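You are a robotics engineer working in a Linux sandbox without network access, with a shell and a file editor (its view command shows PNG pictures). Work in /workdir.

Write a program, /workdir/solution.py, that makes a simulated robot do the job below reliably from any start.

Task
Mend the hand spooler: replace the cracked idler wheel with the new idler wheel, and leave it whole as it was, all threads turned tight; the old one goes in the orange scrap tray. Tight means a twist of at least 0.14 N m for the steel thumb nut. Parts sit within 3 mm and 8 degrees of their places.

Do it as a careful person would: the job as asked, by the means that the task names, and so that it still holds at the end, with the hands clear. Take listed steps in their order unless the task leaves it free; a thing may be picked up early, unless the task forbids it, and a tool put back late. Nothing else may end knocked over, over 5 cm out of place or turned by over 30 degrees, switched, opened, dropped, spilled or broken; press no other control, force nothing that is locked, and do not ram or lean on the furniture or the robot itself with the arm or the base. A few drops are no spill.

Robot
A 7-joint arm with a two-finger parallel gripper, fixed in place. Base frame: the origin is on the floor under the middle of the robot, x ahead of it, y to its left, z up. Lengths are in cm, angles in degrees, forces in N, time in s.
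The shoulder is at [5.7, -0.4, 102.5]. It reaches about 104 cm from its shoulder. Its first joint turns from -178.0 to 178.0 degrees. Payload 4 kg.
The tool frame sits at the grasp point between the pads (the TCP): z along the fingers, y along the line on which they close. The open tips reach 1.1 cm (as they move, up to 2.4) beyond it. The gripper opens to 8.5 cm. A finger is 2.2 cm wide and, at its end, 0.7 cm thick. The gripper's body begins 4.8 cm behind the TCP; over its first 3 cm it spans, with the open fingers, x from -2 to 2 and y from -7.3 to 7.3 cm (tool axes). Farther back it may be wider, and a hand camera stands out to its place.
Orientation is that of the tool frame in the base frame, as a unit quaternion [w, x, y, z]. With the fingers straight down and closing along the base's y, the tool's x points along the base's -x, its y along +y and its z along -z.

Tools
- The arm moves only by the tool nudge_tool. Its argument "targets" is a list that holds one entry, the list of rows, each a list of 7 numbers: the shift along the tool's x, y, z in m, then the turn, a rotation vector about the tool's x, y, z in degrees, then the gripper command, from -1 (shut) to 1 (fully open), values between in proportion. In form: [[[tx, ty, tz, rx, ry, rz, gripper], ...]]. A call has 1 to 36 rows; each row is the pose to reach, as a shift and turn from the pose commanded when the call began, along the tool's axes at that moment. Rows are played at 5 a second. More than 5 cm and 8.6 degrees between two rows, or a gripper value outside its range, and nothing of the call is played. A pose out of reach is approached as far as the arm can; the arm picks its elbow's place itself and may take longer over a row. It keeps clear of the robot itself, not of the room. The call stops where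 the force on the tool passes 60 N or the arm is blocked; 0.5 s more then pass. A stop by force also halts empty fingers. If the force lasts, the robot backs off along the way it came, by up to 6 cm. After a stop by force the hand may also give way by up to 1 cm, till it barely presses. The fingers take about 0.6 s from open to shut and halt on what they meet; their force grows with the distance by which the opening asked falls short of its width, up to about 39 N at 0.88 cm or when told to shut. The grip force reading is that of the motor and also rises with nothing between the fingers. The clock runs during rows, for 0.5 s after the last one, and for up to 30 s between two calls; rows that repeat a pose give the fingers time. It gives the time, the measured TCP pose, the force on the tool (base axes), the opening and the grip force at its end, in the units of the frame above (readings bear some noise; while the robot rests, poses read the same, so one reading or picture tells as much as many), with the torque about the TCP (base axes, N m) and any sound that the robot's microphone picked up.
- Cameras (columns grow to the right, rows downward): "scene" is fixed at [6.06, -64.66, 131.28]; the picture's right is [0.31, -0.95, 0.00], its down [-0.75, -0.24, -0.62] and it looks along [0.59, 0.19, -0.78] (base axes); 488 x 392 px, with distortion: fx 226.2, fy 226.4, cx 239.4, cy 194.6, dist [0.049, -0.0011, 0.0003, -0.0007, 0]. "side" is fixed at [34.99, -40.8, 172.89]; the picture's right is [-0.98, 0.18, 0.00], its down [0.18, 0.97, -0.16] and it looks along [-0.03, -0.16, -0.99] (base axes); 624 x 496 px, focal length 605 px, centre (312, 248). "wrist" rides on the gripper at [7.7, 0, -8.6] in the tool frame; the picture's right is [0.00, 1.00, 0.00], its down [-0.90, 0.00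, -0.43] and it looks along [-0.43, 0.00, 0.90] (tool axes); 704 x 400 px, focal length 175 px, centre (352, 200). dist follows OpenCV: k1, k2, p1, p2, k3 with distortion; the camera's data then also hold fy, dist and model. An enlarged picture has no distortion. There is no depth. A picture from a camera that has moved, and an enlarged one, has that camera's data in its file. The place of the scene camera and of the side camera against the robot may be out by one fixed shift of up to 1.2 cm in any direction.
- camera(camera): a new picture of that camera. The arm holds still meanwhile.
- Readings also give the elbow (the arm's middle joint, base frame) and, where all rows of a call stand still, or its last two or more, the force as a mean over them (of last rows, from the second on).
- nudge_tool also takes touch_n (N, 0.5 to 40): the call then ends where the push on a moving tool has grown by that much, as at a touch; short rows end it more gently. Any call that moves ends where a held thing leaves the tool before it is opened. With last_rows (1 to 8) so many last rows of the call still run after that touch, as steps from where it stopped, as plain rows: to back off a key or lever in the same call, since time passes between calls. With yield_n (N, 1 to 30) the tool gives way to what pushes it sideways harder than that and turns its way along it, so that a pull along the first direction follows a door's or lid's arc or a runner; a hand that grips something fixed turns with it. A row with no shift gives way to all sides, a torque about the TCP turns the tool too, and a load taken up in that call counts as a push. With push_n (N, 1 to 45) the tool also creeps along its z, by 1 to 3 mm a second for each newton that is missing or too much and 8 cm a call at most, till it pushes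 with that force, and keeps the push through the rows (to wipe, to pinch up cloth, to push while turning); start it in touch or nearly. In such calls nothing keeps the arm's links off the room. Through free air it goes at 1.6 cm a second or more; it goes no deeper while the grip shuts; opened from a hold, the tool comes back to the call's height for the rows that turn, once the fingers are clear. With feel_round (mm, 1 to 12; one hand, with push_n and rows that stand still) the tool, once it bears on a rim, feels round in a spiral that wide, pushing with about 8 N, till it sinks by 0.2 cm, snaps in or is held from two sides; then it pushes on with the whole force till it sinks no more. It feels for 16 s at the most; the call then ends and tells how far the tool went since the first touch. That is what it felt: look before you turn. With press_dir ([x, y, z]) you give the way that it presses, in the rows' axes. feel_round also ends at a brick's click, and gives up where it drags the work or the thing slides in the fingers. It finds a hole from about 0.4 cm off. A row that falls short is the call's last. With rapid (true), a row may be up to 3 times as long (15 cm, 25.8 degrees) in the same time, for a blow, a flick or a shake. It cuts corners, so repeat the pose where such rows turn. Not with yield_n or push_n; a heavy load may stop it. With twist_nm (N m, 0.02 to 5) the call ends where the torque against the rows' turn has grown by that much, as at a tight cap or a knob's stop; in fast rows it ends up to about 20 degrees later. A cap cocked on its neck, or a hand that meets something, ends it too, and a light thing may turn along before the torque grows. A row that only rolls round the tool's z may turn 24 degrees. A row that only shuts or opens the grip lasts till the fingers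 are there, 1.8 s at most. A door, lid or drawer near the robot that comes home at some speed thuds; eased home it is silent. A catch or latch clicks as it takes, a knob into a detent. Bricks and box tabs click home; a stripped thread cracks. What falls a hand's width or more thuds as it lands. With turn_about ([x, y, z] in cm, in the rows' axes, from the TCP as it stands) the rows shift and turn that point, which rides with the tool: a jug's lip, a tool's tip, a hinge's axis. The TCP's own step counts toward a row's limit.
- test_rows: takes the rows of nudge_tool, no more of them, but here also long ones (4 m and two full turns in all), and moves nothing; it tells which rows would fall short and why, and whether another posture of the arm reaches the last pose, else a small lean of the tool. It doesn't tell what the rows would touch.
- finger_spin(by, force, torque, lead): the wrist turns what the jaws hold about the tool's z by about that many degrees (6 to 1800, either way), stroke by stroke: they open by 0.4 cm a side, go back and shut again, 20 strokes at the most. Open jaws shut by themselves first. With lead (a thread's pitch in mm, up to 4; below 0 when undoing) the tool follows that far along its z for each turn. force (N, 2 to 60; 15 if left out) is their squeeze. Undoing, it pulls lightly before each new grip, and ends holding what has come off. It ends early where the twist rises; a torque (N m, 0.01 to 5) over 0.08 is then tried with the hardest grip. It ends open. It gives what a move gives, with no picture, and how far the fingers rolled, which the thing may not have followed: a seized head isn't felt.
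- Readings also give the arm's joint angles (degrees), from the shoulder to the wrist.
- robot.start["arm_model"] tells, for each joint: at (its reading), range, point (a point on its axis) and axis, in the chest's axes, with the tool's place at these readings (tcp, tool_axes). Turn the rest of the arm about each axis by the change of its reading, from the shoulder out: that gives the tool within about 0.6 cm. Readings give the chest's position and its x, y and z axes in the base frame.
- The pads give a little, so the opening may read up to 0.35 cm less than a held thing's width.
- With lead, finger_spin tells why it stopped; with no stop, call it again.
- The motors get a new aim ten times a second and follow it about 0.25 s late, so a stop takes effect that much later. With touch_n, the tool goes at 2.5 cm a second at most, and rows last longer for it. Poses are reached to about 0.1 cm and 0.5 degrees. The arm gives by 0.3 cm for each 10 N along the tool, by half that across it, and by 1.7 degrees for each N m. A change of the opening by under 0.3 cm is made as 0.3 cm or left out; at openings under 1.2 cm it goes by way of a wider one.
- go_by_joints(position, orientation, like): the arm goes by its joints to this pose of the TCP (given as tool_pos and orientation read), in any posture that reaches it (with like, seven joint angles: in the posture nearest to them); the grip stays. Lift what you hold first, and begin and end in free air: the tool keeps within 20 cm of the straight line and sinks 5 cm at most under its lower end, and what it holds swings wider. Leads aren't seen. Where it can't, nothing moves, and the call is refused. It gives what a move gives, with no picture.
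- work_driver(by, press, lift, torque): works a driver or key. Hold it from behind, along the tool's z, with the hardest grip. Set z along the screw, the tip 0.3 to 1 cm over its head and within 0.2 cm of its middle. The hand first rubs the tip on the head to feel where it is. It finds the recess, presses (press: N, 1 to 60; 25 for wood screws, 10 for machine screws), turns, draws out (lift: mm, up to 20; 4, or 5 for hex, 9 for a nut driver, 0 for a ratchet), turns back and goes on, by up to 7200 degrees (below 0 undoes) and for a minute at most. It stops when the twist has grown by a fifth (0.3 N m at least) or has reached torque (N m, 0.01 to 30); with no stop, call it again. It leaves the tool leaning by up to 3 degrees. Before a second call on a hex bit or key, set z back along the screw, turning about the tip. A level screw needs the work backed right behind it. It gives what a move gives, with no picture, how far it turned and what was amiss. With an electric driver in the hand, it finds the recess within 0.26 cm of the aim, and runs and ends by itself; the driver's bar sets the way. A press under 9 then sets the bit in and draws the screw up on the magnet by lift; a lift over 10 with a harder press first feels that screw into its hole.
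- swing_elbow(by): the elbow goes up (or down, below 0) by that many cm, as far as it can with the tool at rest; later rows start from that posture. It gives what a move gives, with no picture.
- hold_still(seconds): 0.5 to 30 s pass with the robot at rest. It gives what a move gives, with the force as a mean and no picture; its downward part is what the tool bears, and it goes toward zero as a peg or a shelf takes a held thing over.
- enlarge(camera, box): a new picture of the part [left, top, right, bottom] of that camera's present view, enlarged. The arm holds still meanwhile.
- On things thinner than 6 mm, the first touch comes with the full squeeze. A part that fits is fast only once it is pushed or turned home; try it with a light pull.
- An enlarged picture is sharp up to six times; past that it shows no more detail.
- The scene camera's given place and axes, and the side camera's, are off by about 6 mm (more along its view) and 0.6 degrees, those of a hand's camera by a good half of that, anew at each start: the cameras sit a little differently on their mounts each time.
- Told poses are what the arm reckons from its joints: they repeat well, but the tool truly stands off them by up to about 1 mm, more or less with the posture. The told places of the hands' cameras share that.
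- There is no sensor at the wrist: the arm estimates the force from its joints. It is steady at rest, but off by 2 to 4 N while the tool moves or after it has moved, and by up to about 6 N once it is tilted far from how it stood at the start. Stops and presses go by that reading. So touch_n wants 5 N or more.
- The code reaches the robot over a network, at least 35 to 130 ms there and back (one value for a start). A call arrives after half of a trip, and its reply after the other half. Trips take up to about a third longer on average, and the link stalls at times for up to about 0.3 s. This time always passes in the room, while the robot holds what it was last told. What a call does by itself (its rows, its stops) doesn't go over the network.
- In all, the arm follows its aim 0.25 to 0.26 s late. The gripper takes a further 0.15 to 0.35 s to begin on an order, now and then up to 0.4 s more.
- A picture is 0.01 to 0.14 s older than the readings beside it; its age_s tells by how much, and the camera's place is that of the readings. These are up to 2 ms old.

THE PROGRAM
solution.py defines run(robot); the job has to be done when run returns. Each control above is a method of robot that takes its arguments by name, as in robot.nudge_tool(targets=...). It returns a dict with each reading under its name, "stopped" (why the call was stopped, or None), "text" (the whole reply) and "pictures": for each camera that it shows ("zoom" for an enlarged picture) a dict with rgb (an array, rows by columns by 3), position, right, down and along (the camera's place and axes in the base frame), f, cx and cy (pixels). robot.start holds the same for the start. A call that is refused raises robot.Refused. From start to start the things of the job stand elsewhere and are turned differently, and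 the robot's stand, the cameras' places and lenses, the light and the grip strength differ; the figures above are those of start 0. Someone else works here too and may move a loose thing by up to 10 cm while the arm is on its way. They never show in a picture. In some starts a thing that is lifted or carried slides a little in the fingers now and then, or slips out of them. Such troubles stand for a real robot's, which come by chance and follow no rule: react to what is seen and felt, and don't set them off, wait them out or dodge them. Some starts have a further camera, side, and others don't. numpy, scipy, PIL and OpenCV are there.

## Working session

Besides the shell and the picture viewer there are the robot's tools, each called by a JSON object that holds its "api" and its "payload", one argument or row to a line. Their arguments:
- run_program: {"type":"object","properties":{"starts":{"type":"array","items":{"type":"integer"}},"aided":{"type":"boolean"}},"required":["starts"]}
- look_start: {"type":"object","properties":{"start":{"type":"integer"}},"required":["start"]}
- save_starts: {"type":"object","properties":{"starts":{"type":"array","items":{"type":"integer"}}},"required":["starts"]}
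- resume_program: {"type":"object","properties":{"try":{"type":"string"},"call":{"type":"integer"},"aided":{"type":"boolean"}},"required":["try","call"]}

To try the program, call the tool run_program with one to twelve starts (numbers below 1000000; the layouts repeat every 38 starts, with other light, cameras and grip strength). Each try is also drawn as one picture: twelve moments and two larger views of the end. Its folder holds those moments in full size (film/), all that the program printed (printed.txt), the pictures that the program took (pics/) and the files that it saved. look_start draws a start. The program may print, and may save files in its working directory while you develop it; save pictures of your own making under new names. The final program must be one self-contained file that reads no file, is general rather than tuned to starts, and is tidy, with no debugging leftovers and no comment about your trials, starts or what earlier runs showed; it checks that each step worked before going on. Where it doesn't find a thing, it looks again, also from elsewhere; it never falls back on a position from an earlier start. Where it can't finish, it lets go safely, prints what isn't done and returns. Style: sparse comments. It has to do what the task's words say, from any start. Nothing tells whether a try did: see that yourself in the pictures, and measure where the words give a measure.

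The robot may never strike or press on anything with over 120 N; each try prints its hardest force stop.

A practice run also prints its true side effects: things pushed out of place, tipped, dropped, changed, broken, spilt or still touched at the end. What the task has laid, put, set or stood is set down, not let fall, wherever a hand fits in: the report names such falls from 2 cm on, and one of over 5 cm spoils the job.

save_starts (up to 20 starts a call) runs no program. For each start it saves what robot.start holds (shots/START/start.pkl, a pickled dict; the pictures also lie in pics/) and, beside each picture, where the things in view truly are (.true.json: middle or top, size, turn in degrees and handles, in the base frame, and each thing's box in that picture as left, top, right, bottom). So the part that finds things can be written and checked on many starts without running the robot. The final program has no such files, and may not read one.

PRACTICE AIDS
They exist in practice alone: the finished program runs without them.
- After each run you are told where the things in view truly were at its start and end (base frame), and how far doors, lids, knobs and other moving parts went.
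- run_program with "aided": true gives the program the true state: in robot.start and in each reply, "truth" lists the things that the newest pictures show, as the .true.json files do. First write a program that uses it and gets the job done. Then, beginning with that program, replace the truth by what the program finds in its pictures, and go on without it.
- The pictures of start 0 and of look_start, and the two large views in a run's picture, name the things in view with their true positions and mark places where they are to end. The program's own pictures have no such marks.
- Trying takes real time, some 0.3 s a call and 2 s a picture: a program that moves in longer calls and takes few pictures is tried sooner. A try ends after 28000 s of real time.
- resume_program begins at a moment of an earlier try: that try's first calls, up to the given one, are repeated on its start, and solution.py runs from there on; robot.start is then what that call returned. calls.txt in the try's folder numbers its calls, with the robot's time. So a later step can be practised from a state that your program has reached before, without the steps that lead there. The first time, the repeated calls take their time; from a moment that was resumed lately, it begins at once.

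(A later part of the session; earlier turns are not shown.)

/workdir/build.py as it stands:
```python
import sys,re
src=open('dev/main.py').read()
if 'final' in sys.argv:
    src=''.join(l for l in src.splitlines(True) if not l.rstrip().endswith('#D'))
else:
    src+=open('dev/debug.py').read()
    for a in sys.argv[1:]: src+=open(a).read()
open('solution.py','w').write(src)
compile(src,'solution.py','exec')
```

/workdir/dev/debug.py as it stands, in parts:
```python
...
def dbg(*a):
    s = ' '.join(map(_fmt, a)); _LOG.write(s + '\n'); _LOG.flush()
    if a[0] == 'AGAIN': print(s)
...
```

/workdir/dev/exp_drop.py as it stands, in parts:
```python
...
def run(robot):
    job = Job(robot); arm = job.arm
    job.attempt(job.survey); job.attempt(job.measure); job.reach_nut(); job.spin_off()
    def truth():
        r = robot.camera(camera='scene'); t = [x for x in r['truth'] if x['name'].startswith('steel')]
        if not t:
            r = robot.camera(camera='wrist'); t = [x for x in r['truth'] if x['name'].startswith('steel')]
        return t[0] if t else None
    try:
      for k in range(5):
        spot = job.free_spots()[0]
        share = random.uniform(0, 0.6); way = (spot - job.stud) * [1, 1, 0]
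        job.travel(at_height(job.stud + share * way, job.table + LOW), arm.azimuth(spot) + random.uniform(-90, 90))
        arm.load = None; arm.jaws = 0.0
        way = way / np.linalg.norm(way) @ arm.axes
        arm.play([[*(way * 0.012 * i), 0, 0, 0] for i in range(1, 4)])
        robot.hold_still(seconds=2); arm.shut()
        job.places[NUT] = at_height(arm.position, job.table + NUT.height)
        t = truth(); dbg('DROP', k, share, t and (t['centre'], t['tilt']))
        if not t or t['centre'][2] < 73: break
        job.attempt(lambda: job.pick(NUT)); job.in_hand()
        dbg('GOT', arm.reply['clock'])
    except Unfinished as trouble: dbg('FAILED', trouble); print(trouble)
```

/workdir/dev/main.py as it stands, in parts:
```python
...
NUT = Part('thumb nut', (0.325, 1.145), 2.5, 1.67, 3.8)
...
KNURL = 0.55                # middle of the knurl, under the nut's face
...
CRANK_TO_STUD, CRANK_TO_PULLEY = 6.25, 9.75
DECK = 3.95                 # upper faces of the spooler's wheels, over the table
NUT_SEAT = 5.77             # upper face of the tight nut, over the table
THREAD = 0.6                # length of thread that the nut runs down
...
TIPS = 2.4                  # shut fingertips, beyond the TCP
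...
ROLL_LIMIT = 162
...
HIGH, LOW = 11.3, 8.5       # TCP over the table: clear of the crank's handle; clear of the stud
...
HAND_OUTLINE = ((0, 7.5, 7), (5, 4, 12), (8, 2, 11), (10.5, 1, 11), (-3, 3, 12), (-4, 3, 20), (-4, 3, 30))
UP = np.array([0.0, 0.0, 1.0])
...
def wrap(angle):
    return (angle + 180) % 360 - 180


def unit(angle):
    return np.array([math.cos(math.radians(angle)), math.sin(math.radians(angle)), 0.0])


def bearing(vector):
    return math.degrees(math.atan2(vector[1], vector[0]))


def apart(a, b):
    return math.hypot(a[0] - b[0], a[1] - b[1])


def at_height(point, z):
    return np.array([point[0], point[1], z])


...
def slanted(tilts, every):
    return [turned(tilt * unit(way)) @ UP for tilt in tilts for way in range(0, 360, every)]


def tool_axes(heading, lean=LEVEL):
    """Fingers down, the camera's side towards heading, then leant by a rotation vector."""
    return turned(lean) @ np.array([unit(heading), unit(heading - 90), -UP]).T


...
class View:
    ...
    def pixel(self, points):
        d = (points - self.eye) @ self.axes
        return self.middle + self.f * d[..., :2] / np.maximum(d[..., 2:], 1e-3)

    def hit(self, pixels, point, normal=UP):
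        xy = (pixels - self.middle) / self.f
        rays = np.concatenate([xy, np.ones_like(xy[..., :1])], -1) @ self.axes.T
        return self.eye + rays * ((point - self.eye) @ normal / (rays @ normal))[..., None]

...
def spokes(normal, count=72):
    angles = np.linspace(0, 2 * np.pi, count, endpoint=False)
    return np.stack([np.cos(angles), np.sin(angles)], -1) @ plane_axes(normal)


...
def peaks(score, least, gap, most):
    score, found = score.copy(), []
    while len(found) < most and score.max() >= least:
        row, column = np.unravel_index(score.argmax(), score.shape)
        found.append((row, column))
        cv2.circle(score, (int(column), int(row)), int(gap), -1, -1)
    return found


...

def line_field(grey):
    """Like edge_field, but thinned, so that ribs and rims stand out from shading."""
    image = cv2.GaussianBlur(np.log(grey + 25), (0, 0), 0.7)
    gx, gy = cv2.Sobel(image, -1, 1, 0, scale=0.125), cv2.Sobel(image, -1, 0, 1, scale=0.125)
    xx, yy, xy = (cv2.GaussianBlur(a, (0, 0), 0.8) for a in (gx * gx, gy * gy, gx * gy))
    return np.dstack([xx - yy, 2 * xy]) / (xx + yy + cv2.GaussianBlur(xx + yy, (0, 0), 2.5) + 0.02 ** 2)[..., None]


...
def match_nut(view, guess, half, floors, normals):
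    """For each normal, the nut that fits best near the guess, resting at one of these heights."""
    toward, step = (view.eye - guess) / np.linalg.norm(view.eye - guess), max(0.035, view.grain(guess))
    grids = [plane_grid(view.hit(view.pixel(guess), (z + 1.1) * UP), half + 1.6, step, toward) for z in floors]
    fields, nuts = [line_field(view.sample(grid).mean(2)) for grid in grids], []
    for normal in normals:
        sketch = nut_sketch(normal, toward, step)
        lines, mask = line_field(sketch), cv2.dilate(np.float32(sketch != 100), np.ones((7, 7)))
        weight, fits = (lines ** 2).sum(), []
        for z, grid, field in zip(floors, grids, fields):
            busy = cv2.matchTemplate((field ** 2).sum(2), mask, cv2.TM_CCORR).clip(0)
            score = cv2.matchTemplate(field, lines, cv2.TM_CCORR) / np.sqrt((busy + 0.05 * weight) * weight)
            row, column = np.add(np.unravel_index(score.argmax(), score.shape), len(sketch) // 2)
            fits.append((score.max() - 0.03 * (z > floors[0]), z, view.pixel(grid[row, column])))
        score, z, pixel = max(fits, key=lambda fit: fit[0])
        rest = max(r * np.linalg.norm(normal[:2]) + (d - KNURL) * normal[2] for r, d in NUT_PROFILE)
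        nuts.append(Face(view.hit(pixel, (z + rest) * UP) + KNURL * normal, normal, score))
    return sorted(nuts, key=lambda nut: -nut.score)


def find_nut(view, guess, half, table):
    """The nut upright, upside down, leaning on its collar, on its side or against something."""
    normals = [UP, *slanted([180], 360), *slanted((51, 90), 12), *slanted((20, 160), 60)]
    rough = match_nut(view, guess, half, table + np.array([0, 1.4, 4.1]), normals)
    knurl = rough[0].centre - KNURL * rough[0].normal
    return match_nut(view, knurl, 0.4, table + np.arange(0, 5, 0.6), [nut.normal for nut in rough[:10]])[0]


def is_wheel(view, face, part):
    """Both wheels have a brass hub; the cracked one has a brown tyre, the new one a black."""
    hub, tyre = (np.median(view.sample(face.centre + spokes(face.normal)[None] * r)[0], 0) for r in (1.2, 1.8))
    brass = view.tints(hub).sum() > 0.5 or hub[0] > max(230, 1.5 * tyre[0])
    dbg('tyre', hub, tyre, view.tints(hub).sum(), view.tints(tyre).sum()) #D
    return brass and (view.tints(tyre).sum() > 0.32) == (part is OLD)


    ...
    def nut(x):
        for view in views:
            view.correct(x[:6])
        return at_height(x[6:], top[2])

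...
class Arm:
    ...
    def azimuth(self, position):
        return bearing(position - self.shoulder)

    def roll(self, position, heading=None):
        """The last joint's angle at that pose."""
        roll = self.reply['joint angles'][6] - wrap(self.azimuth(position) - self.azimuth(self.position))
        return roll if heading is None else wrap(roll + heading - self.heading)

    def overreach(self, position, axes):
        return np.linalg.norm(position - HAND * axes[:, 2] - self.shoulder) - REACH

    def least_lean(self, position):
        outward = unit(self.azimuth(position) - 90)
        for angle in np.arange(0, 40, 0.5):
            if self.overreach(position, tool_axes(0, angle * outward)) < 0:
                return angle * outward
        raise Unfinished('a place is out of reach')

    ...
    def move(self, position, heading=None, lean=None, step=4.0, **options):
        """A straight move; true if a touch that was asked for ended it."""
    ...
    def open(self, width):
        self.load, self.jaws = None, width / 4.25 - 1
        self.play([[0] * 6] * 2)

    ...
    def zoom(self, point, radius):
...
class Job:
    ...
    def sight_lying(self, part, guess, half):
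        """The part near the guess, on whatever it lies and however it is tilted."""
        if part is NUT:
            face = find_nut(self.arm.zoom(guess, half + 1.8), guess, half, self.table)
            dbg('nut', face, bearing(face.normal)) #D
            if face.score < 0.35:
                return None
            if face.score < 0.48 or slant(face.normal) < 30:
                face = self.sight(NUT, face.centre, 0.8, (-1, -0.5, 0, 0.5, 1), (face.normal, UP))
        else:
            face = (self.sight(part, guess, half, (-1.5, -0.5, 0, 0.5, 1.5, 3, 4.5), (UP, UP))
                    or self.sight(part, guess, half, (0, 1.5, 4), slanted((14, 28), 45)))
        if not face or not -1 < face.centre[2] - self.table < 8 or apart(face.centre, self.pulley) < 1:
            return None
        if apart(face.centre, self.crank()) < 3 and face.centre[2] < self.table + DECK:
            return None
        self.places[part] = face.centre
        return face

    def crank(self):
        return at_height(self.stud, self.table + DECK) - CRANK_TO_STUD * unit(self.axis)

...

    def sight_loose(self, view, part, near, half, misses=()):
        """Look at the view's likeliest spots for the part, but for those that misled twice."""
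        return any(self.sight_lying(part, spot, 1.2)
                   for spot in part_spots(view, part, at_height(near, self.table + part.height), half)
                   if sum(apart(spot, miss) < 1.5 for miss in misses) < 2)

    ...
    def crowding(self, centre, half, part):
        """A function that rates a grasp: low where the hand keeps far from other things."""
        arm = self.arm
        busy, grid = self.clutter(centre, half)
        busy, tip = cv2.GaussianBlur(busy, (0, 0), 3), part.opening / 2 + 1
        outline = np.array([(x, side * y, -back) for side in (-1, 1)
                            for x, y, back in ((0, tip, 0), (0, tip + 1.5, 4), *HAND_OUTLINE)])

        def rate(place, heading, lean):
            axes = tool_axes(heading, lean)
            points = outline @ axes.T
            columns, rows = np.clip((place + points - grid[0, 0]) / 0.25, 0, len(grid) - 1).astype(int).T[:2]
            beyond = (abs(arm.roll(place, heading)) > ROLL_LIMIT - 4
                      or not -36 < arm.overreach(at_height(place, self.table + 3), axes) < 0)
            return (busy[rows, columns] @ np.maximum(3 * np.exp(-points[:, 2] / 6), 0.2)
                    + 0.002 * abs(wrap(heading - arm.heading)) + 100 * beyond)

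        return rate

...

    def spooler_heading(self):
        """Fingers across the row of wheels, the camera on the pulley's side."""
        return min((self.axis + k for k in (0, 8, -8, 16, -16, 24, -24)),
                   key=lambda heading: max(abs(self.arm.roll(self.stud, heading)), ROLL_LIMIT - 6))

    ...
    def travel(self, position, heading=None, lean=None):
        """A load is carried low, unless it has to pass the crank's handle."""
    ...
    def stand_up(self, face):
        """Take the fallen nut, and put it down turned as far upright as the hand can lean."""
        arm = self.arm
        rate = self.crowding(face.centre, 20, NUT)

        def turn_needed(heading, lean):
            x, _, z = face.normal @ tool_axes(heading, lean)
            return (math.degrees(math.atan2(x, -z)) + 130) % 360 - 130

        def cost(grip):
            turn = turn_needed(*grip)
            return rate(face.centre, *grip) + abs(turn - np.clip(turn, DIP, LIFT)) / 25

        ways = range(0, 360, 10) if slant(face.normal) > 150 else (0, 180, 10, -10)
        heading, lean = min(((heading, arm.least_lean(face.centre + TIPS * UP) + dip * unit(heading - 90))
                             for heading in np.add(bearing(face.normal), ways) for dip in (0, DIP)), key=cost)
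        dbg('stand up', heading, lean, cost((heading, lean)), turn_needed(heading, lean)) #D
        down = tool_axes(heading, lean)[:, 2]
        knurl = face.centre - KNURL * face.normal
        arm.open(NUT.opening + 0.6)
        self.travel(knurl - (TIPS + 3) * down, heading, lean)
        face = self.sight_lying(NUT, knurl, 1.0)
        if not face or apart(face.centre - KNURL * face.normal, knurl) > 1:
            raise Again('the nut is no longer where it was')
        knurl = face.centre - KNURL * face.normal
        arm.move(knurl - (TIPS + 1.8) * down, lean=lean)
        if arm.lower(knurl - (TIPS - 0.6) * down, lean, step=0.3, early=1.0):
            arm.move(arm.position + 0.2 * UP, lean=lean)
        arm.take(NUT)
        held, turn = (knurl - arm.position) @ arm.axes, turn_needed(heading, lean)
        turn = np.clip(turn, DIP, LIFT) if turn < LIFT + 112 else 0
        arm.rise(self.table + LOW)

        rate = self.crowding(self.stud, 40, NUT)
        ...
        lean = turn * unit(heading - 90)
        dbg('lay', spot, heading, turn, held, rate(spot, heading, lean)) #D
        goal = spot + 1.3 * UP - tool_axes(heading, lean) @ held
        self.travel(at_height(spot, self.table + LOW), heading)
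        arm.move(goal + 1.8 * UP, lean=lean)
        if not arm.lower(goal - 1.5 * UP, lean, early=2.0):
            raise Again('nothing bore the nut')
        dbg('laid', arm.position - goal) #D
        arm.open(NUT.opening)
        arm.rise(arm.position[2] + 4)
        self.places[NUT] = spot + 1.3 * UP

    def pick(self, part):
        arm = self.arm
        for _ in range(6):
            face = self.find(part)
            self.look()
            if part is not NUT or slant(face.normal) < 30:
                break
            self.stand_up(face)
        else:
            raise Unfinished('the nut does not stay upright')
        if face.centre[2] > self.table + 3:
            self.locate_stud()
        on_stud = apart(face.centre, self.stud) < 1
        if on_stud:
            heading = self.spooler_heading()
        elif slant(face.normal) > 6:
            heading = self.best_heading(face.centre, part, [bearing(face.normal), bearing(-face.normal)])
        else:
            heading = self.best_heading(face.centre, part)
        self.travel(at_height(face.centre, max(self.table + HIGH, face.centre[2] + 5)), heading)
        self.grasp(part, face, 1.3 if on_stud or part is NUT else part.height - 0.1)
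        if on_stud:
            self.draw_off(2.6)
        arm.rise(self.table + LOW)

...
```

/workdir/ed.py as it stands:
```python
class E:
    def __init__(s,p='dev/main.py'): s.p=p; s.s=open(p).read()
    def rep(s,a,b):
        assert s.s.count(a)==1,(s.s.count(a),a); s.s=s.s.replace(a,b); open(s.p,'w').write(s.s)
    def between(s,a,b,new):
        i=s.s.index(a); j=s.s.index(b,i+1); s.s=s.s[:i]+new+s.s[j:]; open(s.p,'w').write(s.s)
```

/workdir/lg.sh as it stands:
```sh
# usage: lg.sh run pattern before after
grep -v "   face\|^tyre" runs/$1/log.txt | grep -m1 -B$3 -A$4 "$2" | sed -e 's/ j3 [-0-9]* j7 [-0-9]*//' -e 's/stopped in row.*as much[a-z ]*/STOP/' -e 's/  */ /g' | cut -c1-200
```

```bash
cd /workdir; cat > dl.sh <<'E'
# condensed drop log
grep -h "^DROP\|^nut <\|^stand up\|^lay\|^laid\|^AGAIN\|^GOT\|^FAILED" runs/$1/log.txt | sed -e 's/  */ /g' -e 's/\[ /[/g' | cut -c1-110 | head -${2:-60}
E
for s in 30 31 32 33; do echo == $s; bash dl.sh 019_start$s 42; done
```

```text
== 30
nut <[25.97 -48.44 79.88] 0.0d q0.68> 0.00
DROP 0 0.05 ([26.9, -50.0, 78.8], 3)
nut <[27.27 -52.48 75.26] 90.0d q0.39> -162.00
nut <[22.19 -49.7 74.4 ] 160.0d q0.61> 150.00
nut <[23.08 -50.3 78.08] 0.0d q0.55> 0.00
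nut <[23.08 -50.3 78.08] 0.0d q0.73> 0.00
nut <[26.78 -50.08 79.88] 0.0d q0.74> 0.00
nut <[26.91 -49.91 79.43] 20.0d q0.67> -150.00
GOT 334.40
DROP 1 0.08 ([26.7, -54.5, 75.3], 90)
nut <[26.13 -53.77 75.26] 90.0d q0.61> 126.00
stand up 306.00 [17.8 12.93 0. ] 10.79 -112.00
nut <[26.45 -54.33 75.86] 90.0d q0.56> 126.00
lay [12.5 -56.62 74.01] -128.43 -22.00 [0.01 0.09 1.85] 0.17
laid [0.03 0.03 0.53]
nut <[13.1 -56.29 76.46] 90.0d q0.54> 54.00
stand up 234.00 [-0. 0. 0.] 4.18 -90.00
nut <[13.09 -56.45 76.46] 90.0d q0.53> 54.00
AGAIN the fingers missed the thumb nut
nut <[13.88 -56.86 76.46] 90.0d q0.59> 54.00
stand up 44.00 [0. -0. 0.] 4.41 90.00
nut <[14.19 -56.56 75.26] 90.0d q0.68> 54.00
lay [28.25 -63.12 74.01] 4.43 53.00 [-0. -0.01 1.77] 1.64
AGAIN the thumb nut slipped out of the fingers
nut <[30.51 -63.19 74.4 ] 160.0d q0.47> -150.00
nut <[30.75 -63.06 74.01] 180.0d q0.70> -90.00
nut <[30.82 -62.98 74.01] 180.0d q0.74> -90.00
stand up 170.00 [-3.82 -21.67 0. ] 5.57 158.00
nut <[30.83 -63.02 74.01] 180.0d q0.63> -90.00
lay [10.75 -57.62 74.01] -190.27 53.00 [0.2 0.04 2.23] 0.93
laid [0.05 0.03 0.06]
nut <[11.51 -58.57 75.64] 51.0d q0.77> -174.00
stand up -184.00 [-1.53 -21.95 0. ] 1.05 28.57
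nut <[10.91 -58.52 76.24] 51.0d q0.76> 174.00
lay [7.25 -52.37 74.01] -193.61 28.98 [0.06 0.1 1.8 ] 0.40
laid [0.01 0.07 0.82]
nut <[7.16 -52.17 75.68] 0.0d q0.67> 0.00
GOT 532.20
DROP 2 0.12 ([21.9, -46.7, 76.4], 0)
nut <[21.78 -46.68 77.03] 20.0d q0.78> 30.00
AGAIN the fingers met something at the thumb nut
nut <[21.8 -46.72 77.48] 0.0d q0.70> 0.00
== 31
nut <[42.83 -32.33 79.82] 0.0d q0.65> 0.00
DROP 0 0.21 None
== 32
nut <[36.07 -45.7 79.85] 0.0d q0.71> 0.00
DROP 0 0.41 ([23.1, -46.4, 74.8], 180)
nut <[29.67 -42.62 75.8 ] 20.0d q0.39> -90.00
nut <[23.05 -46.43 73.98] 180.0d q0.80> -90.00
nut <[23.11 -46.43 73.98] 180.0d q0.68> -90.00
stand up 150.00 [-11. -19.05 0. ] 5.62 158.00
nut <[23.11 -46.43 73.98] 180.0d q0.55> -90.00
lay [16.86 -56.42 73.98] -34.11 53.00 [0.13 0.06 2.22] 0.35
laid [-0.03 -0.05 0.28]
nut <[14.81 -55. 75.65] 0.0d q0.77> 0.00
GOT 384.80
== 33
nut <[21.8 -66.24 79.82] 0.0d q0.66> 0.00
DROP 0 0.14 ([15.5, -61.7, 74.8], 180)
nut <[15.48 -61.62 73.95] 180.0d q0.74> -90.00
stand up 150.00 [-11. -19.05 0. ] 5.83 158.00
nut <[15.55 -61.68 73.95] 180.0d q0.53> -90.00
lay [7.35 -57.95 73.95] -178.64 53.00 [0.23 -0.02 2.21] 2.34
AGAIN the thumb nut slipped out of the fingers
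nut <[4.6 -57.34 79.97] 20.0d q0.24> 150.00
nut <[3.06 -57.61 73.95] 180.0d q0.80> -90.00
nut <[3.12 -57.67 73.95] 180.0d q0.75> -90.00
stand up 230.00 [16.85 -14.14 0. ] 5.98 158.00
nut <[3.16 -57.66 73.95] 180.0d q0.50> -90.00
lay [36.35 -53.7 73.95] -135.51 53.00 [0.08 0.09 2.29] 0.64
laid [0.02 -0.01 -0.04]
nut <[38.16 -51.88 75.62] 0.0d q0.72> 0.00
GOT 429.60
DROP 1 0.49 ([17.4, -60.5, 74.8], 0)
nut <[17.31 -60.42 75.62] 0.0d q0.71> 0.00
GOT 460.50
DROP 2 0.33 ([10.6, -60.8, 74.8], 180)
nut <[10.55 -60.7 73.95] 180.0d q0.75> -90.00
stand up 190.00 [3.82 -21.67 0. ] 5.93 158.00
nut <[10.61 -60.73 73.95] 180.0d q0.52> -90.00
lay [3.35 -56.45 73.95] -197.66 53.00 [0.11 0. 2.26] 2.17
laid [-0.02 -0.01 -0.01]
nut <[5.96 -56.85 75.62] 0.0d q0.78> 0.00
GOT 525.00
DROP 3 0.54 ([16.5, -58.7, 74.8], 0)
nut <[16.38 -58.66 75.77] 20.0d q0.78> -90.00
GOT 553.70
DROP 4 0.54 ([14.4, -61.6, 74.8], 180)
nut <[14.33 -61.55 73.95] 180.0d q0.70> -90.00
stand up 180.00 [-0. -22. 0.] 7.10 158.00
nut <[14.45 -61.58 73.95] 180.0d q0.51> -90.00
lay [2.1 -61.2 73.95] -48.62 53.00 [0.12 0.07 2.24] 1.56
laid [-0.01 0.01 0.05]
nut <[0.49 -59.27 75.62] 0.0d q0.79> 0.00
GOT 622.50
```

```bash
cd /workdir; for s in 34 35; do echo == $s; bash dl.sh 019_start$s 34; done; bash lg.sh 019_start30 "slipped" 5 0;  bash lg.sh 019_start33 "slipped" 6 0; tail -4 runs/019_start32/log.txt | cut -c1-200; bash lg.sh 019_start35 "missed" 9 0
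```

```text
== 34
nut <[50.97 -24.67 79.86] 0.0d q0.65> 0.00
DROP 0 0.44 ([48.7, -31.1, 75.1], 51)
nut <[48.08 -31.32 75.62] 51.0d q0.71> -162.00
stand up -152.00 [-0. 0. 0.] 4.09 50.57
nut <[47.98 -31.41 75.81] 20.0d q0.67> -150.00
lay [50.27 -41.83 73.99] -148.37 8.18 [0.04 -0. 1.73] 0.07
laid [0.06 0.08 -0.04]
nut <[49.95 -41.97 75.81] 20.0d q0.65> -150.00
GOT 335.10
DROP 1 0.06 ([51.3, -23.2, 79.1], 51)
nut <[52.4 -22.31 75.66] 0.0d q0.46> 0.00
nut <[47.6 -23.66 77.46] 0.0d q0.68> 0.00
nut <[51.35 -22.69 79.22] 51.0d q0.61> 90.00
nut <[51.2 -22.69 79.22] 51.0d q0.57> 90.00
stand up 100.00 [-21.67 -3.82 0. ] 9.76 28.57
nut <[51.05 -21.62 80.42] 51.0d q0.54> 102.00
AGAIN the nut is no longer where it was
nut <[51.25 -22.45 79.82] 51.0d q0.58> 90.00
stand up 100.00 [-21.67 -3.82 0. ] 9.55 28.57
nut <[51.07 -21.68 80.42] 51.0d q0.55> 102.00
AGAIN the fingers missed the thumb nut
nut <[50.39 -23.74 78.81] 20.0d q0.62> 90.00
GOT 418.60
DROP 2 0.14 ([50.7, -32.9, 74.8], 180)
nut <[50.73 -32.92 73.99] 180.0d q0.71> -90.00
stand up 240.00 [19.05 -11. 0. ] 5.54 158.00
nut <[50.64 -32.94 73.99] 180.0d q0.57> -90.00
lay [47.52 -42.57 73.99] -135.72 53.00 [0.15 0.03 2.19] 1.35
laid [-0.06 -0.07 0.14]
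nut <[49.22 -41.18 75.66] 0.0d q0.74> 0.00
GOT 483.90
DROP 3 0.03 ([52.3, -18.8, 74.8], 180)
nut <[52.37 -18.88 73.99] 180.0d q0.64> -90.00
stand up 80.00 [-21.67 3.82 0. ] 8.09 158.00
== 35
nut <[28.43 -49.49 79.82] 0.0d q0.65> 0.00
DROP 0 0.03 ([28.3, -53.3, 76.4], 180)
nut <[28.14 -53.16 75.15] 180.0d q0.73> -90.00
stand up 240.00 [19.05 -11. 0. ] 10.59 158.00
nut <[28.55 -52.79 75.15] 180.0d q0.54> -90.00
AGAIN the fingers missed the thumb nut
nut <[28.29 -53.1 75.15] 180.0d q0.67> -90.00
stand up 250.00 [20.67 -7.52 0. ] 10.47 158.00
nut <[28.42 -52.73 75.15] 180.0d q0.53> -90.00
AGAIN the fingers missed the thumb nut
nut <[28.27 -53.09 75.15] 180.0d q0.67> -90.00
stand up 260.00 [21.67 -3.82 0. ] 10.66 158.00
nut <[28.33 -52.67 75.15] 180.0d q0.57> -90.00
AGAIN the fingers missed the thumb nut
nut <[28.25 -53.08 75.15] 180.0d q0.67> -90.00
stand up 260.00 [21.67 -3.82 0. ] 11.20 158.00
nut <[28.31 -52.65 75.15] 180.0d q0.57> -90.00
AGAIN the fingers missed the thumb nut
nut <[28.24 -53.07 75.15] 180.0d q0.66> -90.00
stand up 260.00 [21.67 -3.82 0. ] 11.29 158.00
nut <[28.34 -52.69 75.15] 180.0d q0.57> -90.00
AGAIN the fingers missed the thumb nut
nut <[28.27 -53.06 75.15] 180.0d q0.66> -90.00
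stand up -80.00 [21.67 3.82 0. ] 11.14 158.00
nut <[28.13 -52.69 75.15] 180.0d q0.56> -90.00
AGAIN the fingers missed the thumb nut
nut <[28.01 -53.01 75.15] 180.0d q0.65> -90.00
stand up 250.00 [20.67 -7.52 0. ] 11.20 158.00
nut <[28.27 -52.62 75.15] 180.0d q0.55> -90.00
AGAIN the fingers missed the thumb nut
nut <[28.12 -53.02 75.15] 180.0d q0.67> -90.00
stand up 260.00 [21.67 -3.82 0. ] 10.84 158.00
nut <[28.15 -52.6 75.15] 180.0d q0.55> -90.00
AGAIN the fingers missed the thumb nut
 t422.8 [ 13.87 -57.01 77.03] h44.2 l0.1 w2.64 F[2.6, -1.2, -0.7] 
 t424.4 [ 13.89 -57.05 82.49] h44.2 l0.0 w2.64 F[0.7, -2.4, -1.8] ste*[-0.2 0. 1.8]t90
free [ 23.75 -63.87 74.01] 6.50
lay [ 28.25 -63.12 74.01] 4.43 53.00 [-0. -0.01 1.77] 1.64
 t427.2 [ 28.21 -63.06 82.54] h4.5 l0.1 w0.0 F[-0.3, -1.1, -1.4] stopped in row 10: the held thing left the tool; the command ste[ 30.8 -62.9 74.8]t180
AGAIN the thumb nut slipped out of the fingers
 t353.1 [ 15.02 -61.35 76.63] h150.2 l22.2 w2.52 F[1.3, -0.3, 5.2] 
 t354.6 [ 14.98 -61.33 82.17] h150.3 l22.1 w2.52 F[0.4, -0.9, 0.1] ste*[0.1 0. 1.9]t180
free [ 7.35 -57.95 73.95] 6.49
lay [ 7.35 -57.95 73.95] -178.64 53.00 [ 0.23 -0.02 2.21] 2.34
 t355.9 [ 14.99 -61.32 82.49] h150.3 l22.1 w2.52 F[0.4, -0.4, 0.4] 
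 t358.3 [ 7.4 -57.91 82.48] h-178.9 l0.0 w0.0 F[1.2, 0.4, 0.5] stopped in row 10: the held thing left the tool; the command ste[ 3.1 -57.8 74.8]t180
AGAIN the thumb nut slipped out of the fingers
in hand [0.05 0.01 1.01] [-0.32  0.65  0.  ] 0.98
GOT 384.80
free [ 19.61 -49.42  73.98] 5.06
      t387.0 [ 23.81 -50.85  82.5 ] h-89.8 l0.3 j3 14 j7 -9 w0.0 F[-0.6, 1.0, -0.4]  stopped in row 6: the held thing left the tool; the commande   ste[ 19.9 -47.2  74.8]t180
 t318.8 [ 30.92 -52.58 86.28] h-52.0 l0.3 w4.35 F[1.1, -0.7, -0.9] 
 t322.4 [ 27.14 -54.89 85.25] h-119.9 l21.8 w4.35 F[-0.8, 0.0, -0.5] 
 t323.8 [ 27.04 -54.86 80.66] h-119.8 l21.9 w4.35 F[-1.3, -2.0, -2.4] 
nut <[ 28.55 -52.79 75.15] 180.0d q0.54> -90.00
 t327.8 [ 27.62 -54.47 79.98] h-119.7 l21.8 w4.45 F[-3.7, -5.8, 3.3] 
 t329.0 [ 27.7 -54.52 80.05] h-119.8 l21.6 w4.4 F[-0.6, -4.0, 0.7] {'touch_n': 6.0} STOP
 t330.1 [ 27.61 -54.52 80.09] h-119.7 l22.2 w4.35 F[-1.3, -6.1, -3.0] 
 t331.9 [ 27.71 -54.35 80.24] h-119.9 l22.6 w0.0 F[-0.1, -0.6, 0.1] 
 t333.3 [ 27.8 -54.4 80.29] h-119.9 l22.5 w3.81 F[0.8, -2.2, -0.2] 
AGAIN the fingers missed the thumb nut
```

```bash
cd /workdir; python3 - <<'E'
from ed import E
e=E()
e.rep("""DECK = 3.95                 # upper faces of the spooler's wheels, over the table
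""","""WHEELS = ((-CRANK_TO_STUD, 3.92), (0, 2.2), (3.5, 1.16))    # along the row from the stud; radius
PLATE_SIZE, PLATE_TO_STUD = (19.0, 8.5), 1.8
PLATE, DECK = 1.6, 3.95     # upper faces of the spooler's plate and of its wheels, over the table
""")
e.rep("score.max() - 0.03 * (z > floors[0])","score.max()")
e.between("def find_nut(","def is_wheel(","")
e.rep("""            face = find_nut(self.arm.zoom(guess, half + 1.8), guess, half, self.table)
""","""            view, floors = self.arm.zoom(guess, half + 1.8), self.table + np.array([0, PLATE, DECK])
            rough = match_nut(view, guess, half, floors, NUT_RESTS)
            knurl = rough[0].centre - KNURL * rough[0].normal
            floors = [z for z in floors if self.bears(view.hit(view.pixel(knurl), (z + 1) * UP) - UP)] or floors
            face = match_nut(view, knurl, 0.4, floors, [nut.normal for nut in rough[:10]])[0]
""")
e.rep("""def line_field(""","""NUT_RESTS = [UP, *slanted([180], 360), *slanted((51, 90), 12), *slanted((20, 160), 60)]


def line_field(""")
e.rep("""        if apart(face.centre, self.crank()) < 3 and face.centre[2] < self.table + DECK:
            return None
""","""        if face.centre[2] < self.ground(face.centre + 0.9 * spokes(UP, 8)).min():
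            return None
""")
e.rep("""    def sight_loose(self""",'''    def ground(self, points):
        """The height of the table or the spooler at these points."""
        along, across = unit(self.axis), unit(self.axis + 90)
        x, y = (points - self.stud) @ along, (points - self.stud) @ across
        wheels = np.any([np.hypot(x - at, y) < radius for at, radius in WHEELS], 0)
        plate = (np.abs(x + PLATE_TO_STUD) < PLATE_SIZE[0] / 2) & (np.abs(y) < PLATE_SIZE[1] / 2)
        return self.table + np.where(wheels, DECK, PLATE * plate)

    def bears(self, point):
        return np.isclose(self.ground(point + 0.5 * spokes(UP, 8)), point[2]).any()

    def sight_loose(self''')
e.between("        outline = np.array([(x, side * y, -back)","    def spooler_heading(",'''        fingers = [(x, y, back) for x in (-1.1, 0, 1.1) for y, back in ((tip - 0.9, 0), (tip, 0), (tip + 0.7, 2))]
        fingers, outline = (np.array([(x, side * y, -back) for side in (-1, 1) for x, y, back in points])
                            for points in (fingers, ((0, tip, 0), (0, tip + 1.5, 4), *HAND_OUTLINE)))

        def rate(floor, heading, lean):
            axes = tool_axes(heading, lean)
            points, tips = outline @ axes.T, floor + UP + fingers @ axes.T
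            columns, rows = np.clip((floor + points - grid[0, 0]) / 0.25, 0, len(grid) - 1).astype(int).T[:2]
            beyond = (abs(arm.roll(floor, heading)) > ROLL_LIMIT - 4
                      or not -36 < arm.overreach(floor + 3 * UP, axes) < 0.5)
            return (busy[rows, columns] @ np.maximum(3 * np.exp(-points[:, 2] / 6), 0.2)
                    + 3 * np.sum(tips[:, 2] < self.ground(tips) - 0.1)
                    + 0.002 * abs(wrap(heading - arm.heading)) + 100 * beyond)

        return rate

    def best_heading(self, floor, part, headings=range(0, 360, 10)):
        rate, lean = self.crowding(floor, 14, part), self.arm.least_lean(floor + 3 * UP)
        return min(headings, key=lambda heading: rate(floor, heading, lean) + 0.6 * abs(lean @ unit(heading)))

''')
e.rep("""            heading = self.best_heading(face.centre, part, [bearing(face.normal), bearing(-face.normal)])
        else:
            heading = self.best_heading(face.centre, part)
""","""            heading = self.best_heading(floor, part, [bearing(face.normal), bearing(-face.normal)])
        else:
            heading = self.best_heading(floor, part)
""")
e.rep("""        on_stud = apart(face.centre, self.stud) < 1
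""","""        on_stud, floor = apart(face.centre, self.stud) < 1, face.centre - part.height * UP
""")
e.rep("""        rate = self.crowding(face.centre, 20, NUT)
""","""        knurl, rate = face.centre - KNURL * face.normal, self.crowding(face.centre, 20, NUT)
""")
e.rep("return rate(face.centre, *grip) +","return rate(knurl - 0.9 * UP, *grip) +")
e.between("        knurl = face.centre - KNURL * face.normal\n        arm.open(NUT.opening + 0.6)","        arm.move(knurl - (TIPS + 1.8)","""        arm.open(NUT.opening)
        self.travel(knurl - (TIPS + 4) * down, heading, lean)
""")
e.rep("arm.least_lean(face.centre + TIPS * UP) + dip","arm.least_lean(knurl + 3 * UP) + dip")
e=E('dev/exp_drop.py')
e.rep("random.uniform(0, 0.6)","random.uniform(0.1, 0.7)")
e.rep("        job.travel(at_height(job.stud + share * way, job.table + LOW), arm.azimuth(spot) + random.uniform(-90, 90))\n","        try: job.travel(at_height(job.stud + share * way, job.table + LOW), arm.azimuth(spot) + random.uniform(-90, 90))\n        except Slipped: dbg('DROP natural')\n")
e.rep("range(5)","range(6)")
E
python3 build.py dev/exp_drop.py
```

```text
(no output)
```

{"api": "run_program", "payload": {
  "starts": [30,35,36,37,0,1],
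  "aided": true
}}

```text
start 30: the program ran to its end; ended at 329 s after 98 calls; force stops 0; side effects: none; picture: runs/020_start30/film.png
truly, at the start (base frame, cm): hand spooler middle [27.5, -47.4, 76.4], turned -147.0 degrees; new idler wheel middle [3.7, -43.1, 74.6], turned 48.0 degrees; steel thumb nut middle [26.0, -48.4, 78.9], turned -147.0 degrees; cracked idler wheel middle [26.0, -48.4, 77.4], turned -147.0 degrees; tray top [45.0, -53.7, 74.4], turned -180.0 degrees; crank wheel middle [31.4, -44.8, 77.4], turned to 0.0 degrees (shut 0.0, open 360.0); orange scrap tray middle [45.0, -53.7, 75.0], turned -180.0 degrees; bobbin pulley middle [23.1, -50.3, 77.5], turned to 0.0 degrees (shut 0.0, open 360.0)
truly, at the end (base frame, cm): 
truly, parts that move: crank wheel turns from 0 (shut) to 360 (open) degrees: 0 at the start, 0 to 0 on the way, 0 at the end; bobbin pulley turns from 0 (shut) to 360 (open) degrees: 0 at the start, 0 to 0 on the way, 0 at the end
AGAIN the thumb nut slipped out of the fingers

start 35: the program ran to its end; ended at 768 s after 346 calls; force stops 0; side effects: hw nut is still touched; picture: runs/020_start35/film.png
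truly, at the start (base frame, cm): hand spooler middle [29.9, -48.3, 76.4], turned -139.0 degrees; new idler wheel middle [8.4, -46.0, 74.6], turned -17.0 degrees; steel thumb nut middle [28.5, -49.5, 78.9], turned -139.0 degrees; cracked idler wheel middle [28.5, -49.5, 77.4], turned -139.0 degrees; tray top [50.0, -53.7, 74.4], turned 180.0 degrees; crank wheel middle [33.4, -45.3, 77.4], turned to 0.0 degrees (shut 0.0, open 360.0); orange scrap tray middle [50.0, -53.7, 75.0], turned 180.0 degrees
truly, at the end (base frame, cm): hand spooler middle [29.9, -48.3, 76.4], turned -139.0 degrees; new idler wheel middle [8.4, -46.0, 74.6], turned -17.0 degrees; steel thumb nut middle [13.0, -66.2, 80.5], turned -33.0 degrees; cracked idler wheel middle [28.5, -49.5, 77.4], turned -139.0 degrees; tray top [50.0, -53.7, 74.4], turned 180.0 degrees; bobbin pulley middle [25.9, -51.8, 77.5], turned to -0.2 degrees (shut 0.0, open 360.0); lace roof middle [-8.5, -58.7, 77.3], turned -90.0 degrees; hand spooler leaflet middle [31.4, -87.3, 87.3], turned -165.0 degrees; crank wheel middle [33.4, -45.3, 77.4], turned to 0.0 degrees (shut 0.0, open 360.0); lace spire middle [-9.0, -44.7, 78.9], turned 180.0 degrees; tall lace wall middle [-21.0, -64.8, 81.1], turned -180.0 degrees; tall lace wall middle [-21.0, -68.6, 81.1], turned -180.0 degrees; tall lace wall middle [-21.0, -61.0, 81.1], turned -180.0 degrees; tall lace wall middle [-21.0, -57.2, 81.1], turned -180.0 degrees; narrow panel holder middle [-21.0, -55.2, 74.9], turned 180.0 degrees; lace fence middle [-21.0, -53.3, 76.8], turned -180.0 degrees
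truly, parts that move: crank wheel turns from 0 (shut) to 360 (open) degrees: 0 at the start, 0 to 0 on the way, 0 at the end; bobbin pulley turns from 0 (shut) to 360 (open) degrees: 0 at the start, -0.2 to 0 on the way, -0.2 at the end

start 36: the program ran to its end; ended at 456 s after 172 calls; force stops 0; side effects: none; picture: runs/020_start36/film.png
truly, at the start (base frame, cm): hand spooler middle [21.2, -63.0, 76.4], turned -166.0 degrees; new idler wheel middle [-1.2, -58.0, 74.6], turned -18.0 degrees; steel thumb nut middle [19.5, -63.4, 78.9], turned -166.0 degrees; cracked idler wheel middle [19.5, -63.4, 77.4], turned -166.0 degrees; tray top [15.0, -44.7, 74.4], turned -132.0 degrees; orange scrap tray middle [15.0, -44.7, 75.0], turned -132.0 degrees; crank wheel middle [25.7, -61.8, 77.4], turned to 0.0 degrees (shut 0.0, open 360.0); bobbin pulley middle [16.1, -64.3, 77.5], turned to 0.0 degrees (shut 0.0, open 360.0)
truly, at the end (base frame, cm): hand spooler middle [21.2, -63.0, 76.4], turned -166.0 degrees; new idler wheel middle [-1.2, -58.0, 74.6], turned -18.0 degrees; steel thumb nut middle [13.8, -63.5, 76.9], turned -4.0 degrees; cracked idler wheel middle [19.5, -63.4, 77.4], turned -166.0 degrees; tray top [15.0, -44.7, 74.4], turned -132.0 degrees; bobbin pulley middle [16.1, -64.3, 77.5], turned to 7.6 degrees (shut 0.0, open 360.0); crank wheel middle [25.7, -61.8, 77.4], turned to 0.0 degrees (shut 0.0, open 360.0); orange scrap tray middle [15.0, -44.7, 75.0], turned -132.0 degrees; hand spooler leaflet middle [23.9, -87.1, 87.3], turned -169.0 degrees; lace roof middle [-23.5, -58.7, 77.3], turned -90.0 degrees; lace spire middle [-24.0, -44.7, 78.9], turned -180.0 degrees
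truly, parts that move: crank wheel turns from 0 (shut) to 360 (open) degrees: 0 at the start, 0 to 0 on the way, 0 at the end; bobbin pulley turns from 0 (shut) to 360 (open) degrees: 0 at the start, 0 to 7.6 on the way, 7.6 at the end
AGAIN the fingers missed the thumb nut
AGAIN the fingers missed the thumb nut
AGAIN the fingers missed the thumb nut
AGAIN the fingers missed the thumb nut
AGAIN the fingers missed the thumb nut
AGAIN the fingers missed the thumb nut
AGAIN the fingers missed the thumb nut
AGAIN the fingers missed the thumb nut
AGAIN the fingers missed the thumb nut
the fingers missed the thumb nut

start 37: the program ran to its end; ended at 481 s after 144 calls; force stops 0; side effects: none; picture: runs/020_start37/film.png
truly, at the start (base frame, cm): hand spooler middle [62.4, -38.9, 76.4], turned -114.0 degrees; new idler wheel middle [40.6, -48.6, 74.6], turned -124.0 degrees; steel thumb nut middle [61.7, -40.5, 78.9], turned -114.0 degrees; cracked idler wheel middle [61.7, -40.5, 77.4], turned -114.0 degrees; tray top [76.9, -20.3, 74.4], turned -135.0 degrees
truly, at the end (base frame, cm): hand spooler middle [62.4, -38.9, 76.4], turned -114.0 degrees; new idler wheel middle [40.6, -48.6, 74.6], turned -124.0 degrees; steel thumb nut middle [57.4, -36.8, 75.5], turned -45.0 degrees; cracked idler wheel middle [61.7, -40.5, 77.4], turned -114.0 degrees; tray top [76.9, -20.3, 74.4], turned -135.0 degrees; bobbin pulley middle [60.2, -43.7, 77.5], turned to -0.0 degrees (shut 0.0, open 360.0); lace spire middle [28.8, -55.7, 78.9], turned -135.0 degrees; lace roof middle [39.0, -65.2, 77.3], turned -45.0 degrees; crank wheel middle [64.3, -34.7, 77.4], turned to -0.0 degrees (shut 0.0, open 360.0); tall lace wall middle [29.1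, -73.0, 81.1], turned -135.0 degrees; lace fence middle [23.7, -67.5, 76.8], turned -135.0 degrees; lace fence middle [21.0, -64.8, 76.8], turned -135.0 degrees; lace fence middle [26.4, -70.2, 76.8], turned -135.0 degrees; tall lace wall middle [31.8, -75.7, 81.1], turned -135.0 degrees; lace fence middle [18.3, -62.2, 76.8], turned -135.0 degrees; narrow panel holder middle [27.7, -71.6, 74.9], turned -135.0 degrees
truly, parts that move: crank wheel turns from 0 (shut) to 360 (open) degrees: 0 at the start, 0 to 0 on the way, -0 at the end; bobbin pulley turns from 0 (shut) to 360 (open) degrees: 0 at the start, 0 to 0 on the way, -0 at the end
a place is out of reach

start 0: the program ran to its end; ended at 533 s after 186 calls; force stops 0; side effects: none; picture: runs/020_start0/film.png
truly, at the start (base frame, cm): hand spooler middle [28.4, -61.9, 76.4], turned -120.0 degrees; new idler wheel middle [11.8, -49.4, 74.6], turned -13.0 degrees; steel thumb nut middle [27.5, -63.4, 78.9], turned -120.0 degrees; cracked idler wheel middle [27.5, -63.4, 77.4], turned -120.0 degrees; tray top [50.0, -58.7, 74.4], turned 180.0 degrees; crank wheel middle [30.7, -57.9, 77.4], turned to 0.0 degrees (shut 0.0, open 360.0); orange scrap tray middle [50.0, -58.7, 75.0], turned 180.0 degrees; bobbin pulley middle [25.8, -66.5, 77.5], turned to 0.0 degrees (shut 0.0, open 360.0)
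truly, at the end (base frame, cm): 
truly, parts that move: crank wheel turns from 0 (shut) to 360 (open) degrees: 0 at the start, 0 to 0 on the way, -0 at the end; bobbin pulley turns from 0 (shut) to 360 (open) degrees: 0 at the start, 0 to 0 on the way, -0 at the end
AGAIN the fingers missed the thumb nut

start 1: the program crashed; ended at 298 s after 57 calls; force stops 0; side effects: none; picture: runs/020_start1/film.png
truly, at the start (base frame, cm): hand spooler middle [11.2, -57.1, 76.4], turned -152.0 degrees; new idler wheel middle [12.3, -72.2, 74.6], turned 48.0 degrees; steel thumb nut middle [9.6, -58.0, 78.9], turned -152.0 degrees; cracked idler wheel middle [9.6, -58.0, 77.4], turned -152.0 degrees; tray top [30.0, -63.7, 74.4], turned 180.0 degrees; crank wheel middle [15.3, -55.0, 77.4], turned to 0.0 degrees (shut 0.0, open 360.0); bobbin pulley middle [6.5, -59.6, 77.5], turned to 0.0 degrees (shut 0.0, open 360.0); orange scrap tray middle [30.0, -63.7, 75.0], turned 180.0 degrees
truly, at the end (base frame, cm): hand spooler middle [11.2, -57.1, 76.4], turned -152.0 degrees; new idler wheel middle [12.3, -72.2, 74.6], turned 48.0 degrees; steel thumb nut middle [9.6, -58.0, 79.5], turned 30.0 degrees; cracked idler wheel middle [9.6, -58.0, 77.4], turned -152.0 degrees; tray top [30.0, -63.7, 74.4], turned 180.0 degrees; bobbin pulley middle [6.5, -59.6, 77.5], turned to -0.0 degrees (shut 0.0, open 360.0); crank wheel middle [15.2, -55.0, 77.4], turned to -0.0 degrees (shut 0.0, open 360.0); orange scrap tray middle [30.0, -63.7, 75.0], turned 180.0 degrees; hand spooler leaflet middle [7.2, -89.3, 87.3], turned -175.0 degrees; lace spire middle [-29.0, -54.7, 78.9], turned 180.0 degrees; lace roof middle [-28.5, -68.7, 77.3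], turned -90.0 degrees
truly, parts that move: crank wheel turns from 0 (shut) to 360 (open) degrees: 0 at the start, 0 to 0 on the way, -0 at the end; bobbin pulley turns from 0 (shut) to 360 (open) degrees: 0 at the start, 0 to 0 on the way, -0 at the end
Traceback (most recent call last):
  File "solution.py", line 1170, in run
    job.attempt(job.survey); job.attempt(job.measure); job.reach_nut(); job.spin_off()
                                                                        ~~~~~~~~~~~~^^
  File "solution.py", line 942, in spin_off
    return self.draw_off(1.2)
           ~~~~~~~~~~~~~^^^^^
  File "solution.py", line 854, in draw_off
    if not arm.move(top, lean=arm.lean, step=0.3, touch_n=7):
           ~~~~~~~~^^^^^^^^^^^^^^^^^^^^^^^^^^^^^^^^^^^^^^^^^
  File "solution.py", line 447, in move
    stopped = self.play(rows + rows[-1:] * (0 if options else 2), **options)
  File "solution.py", line 432, in play
    raise Slipped(part)
<run_path>.Slipped: the thumb nut slipped out of the fingers
```

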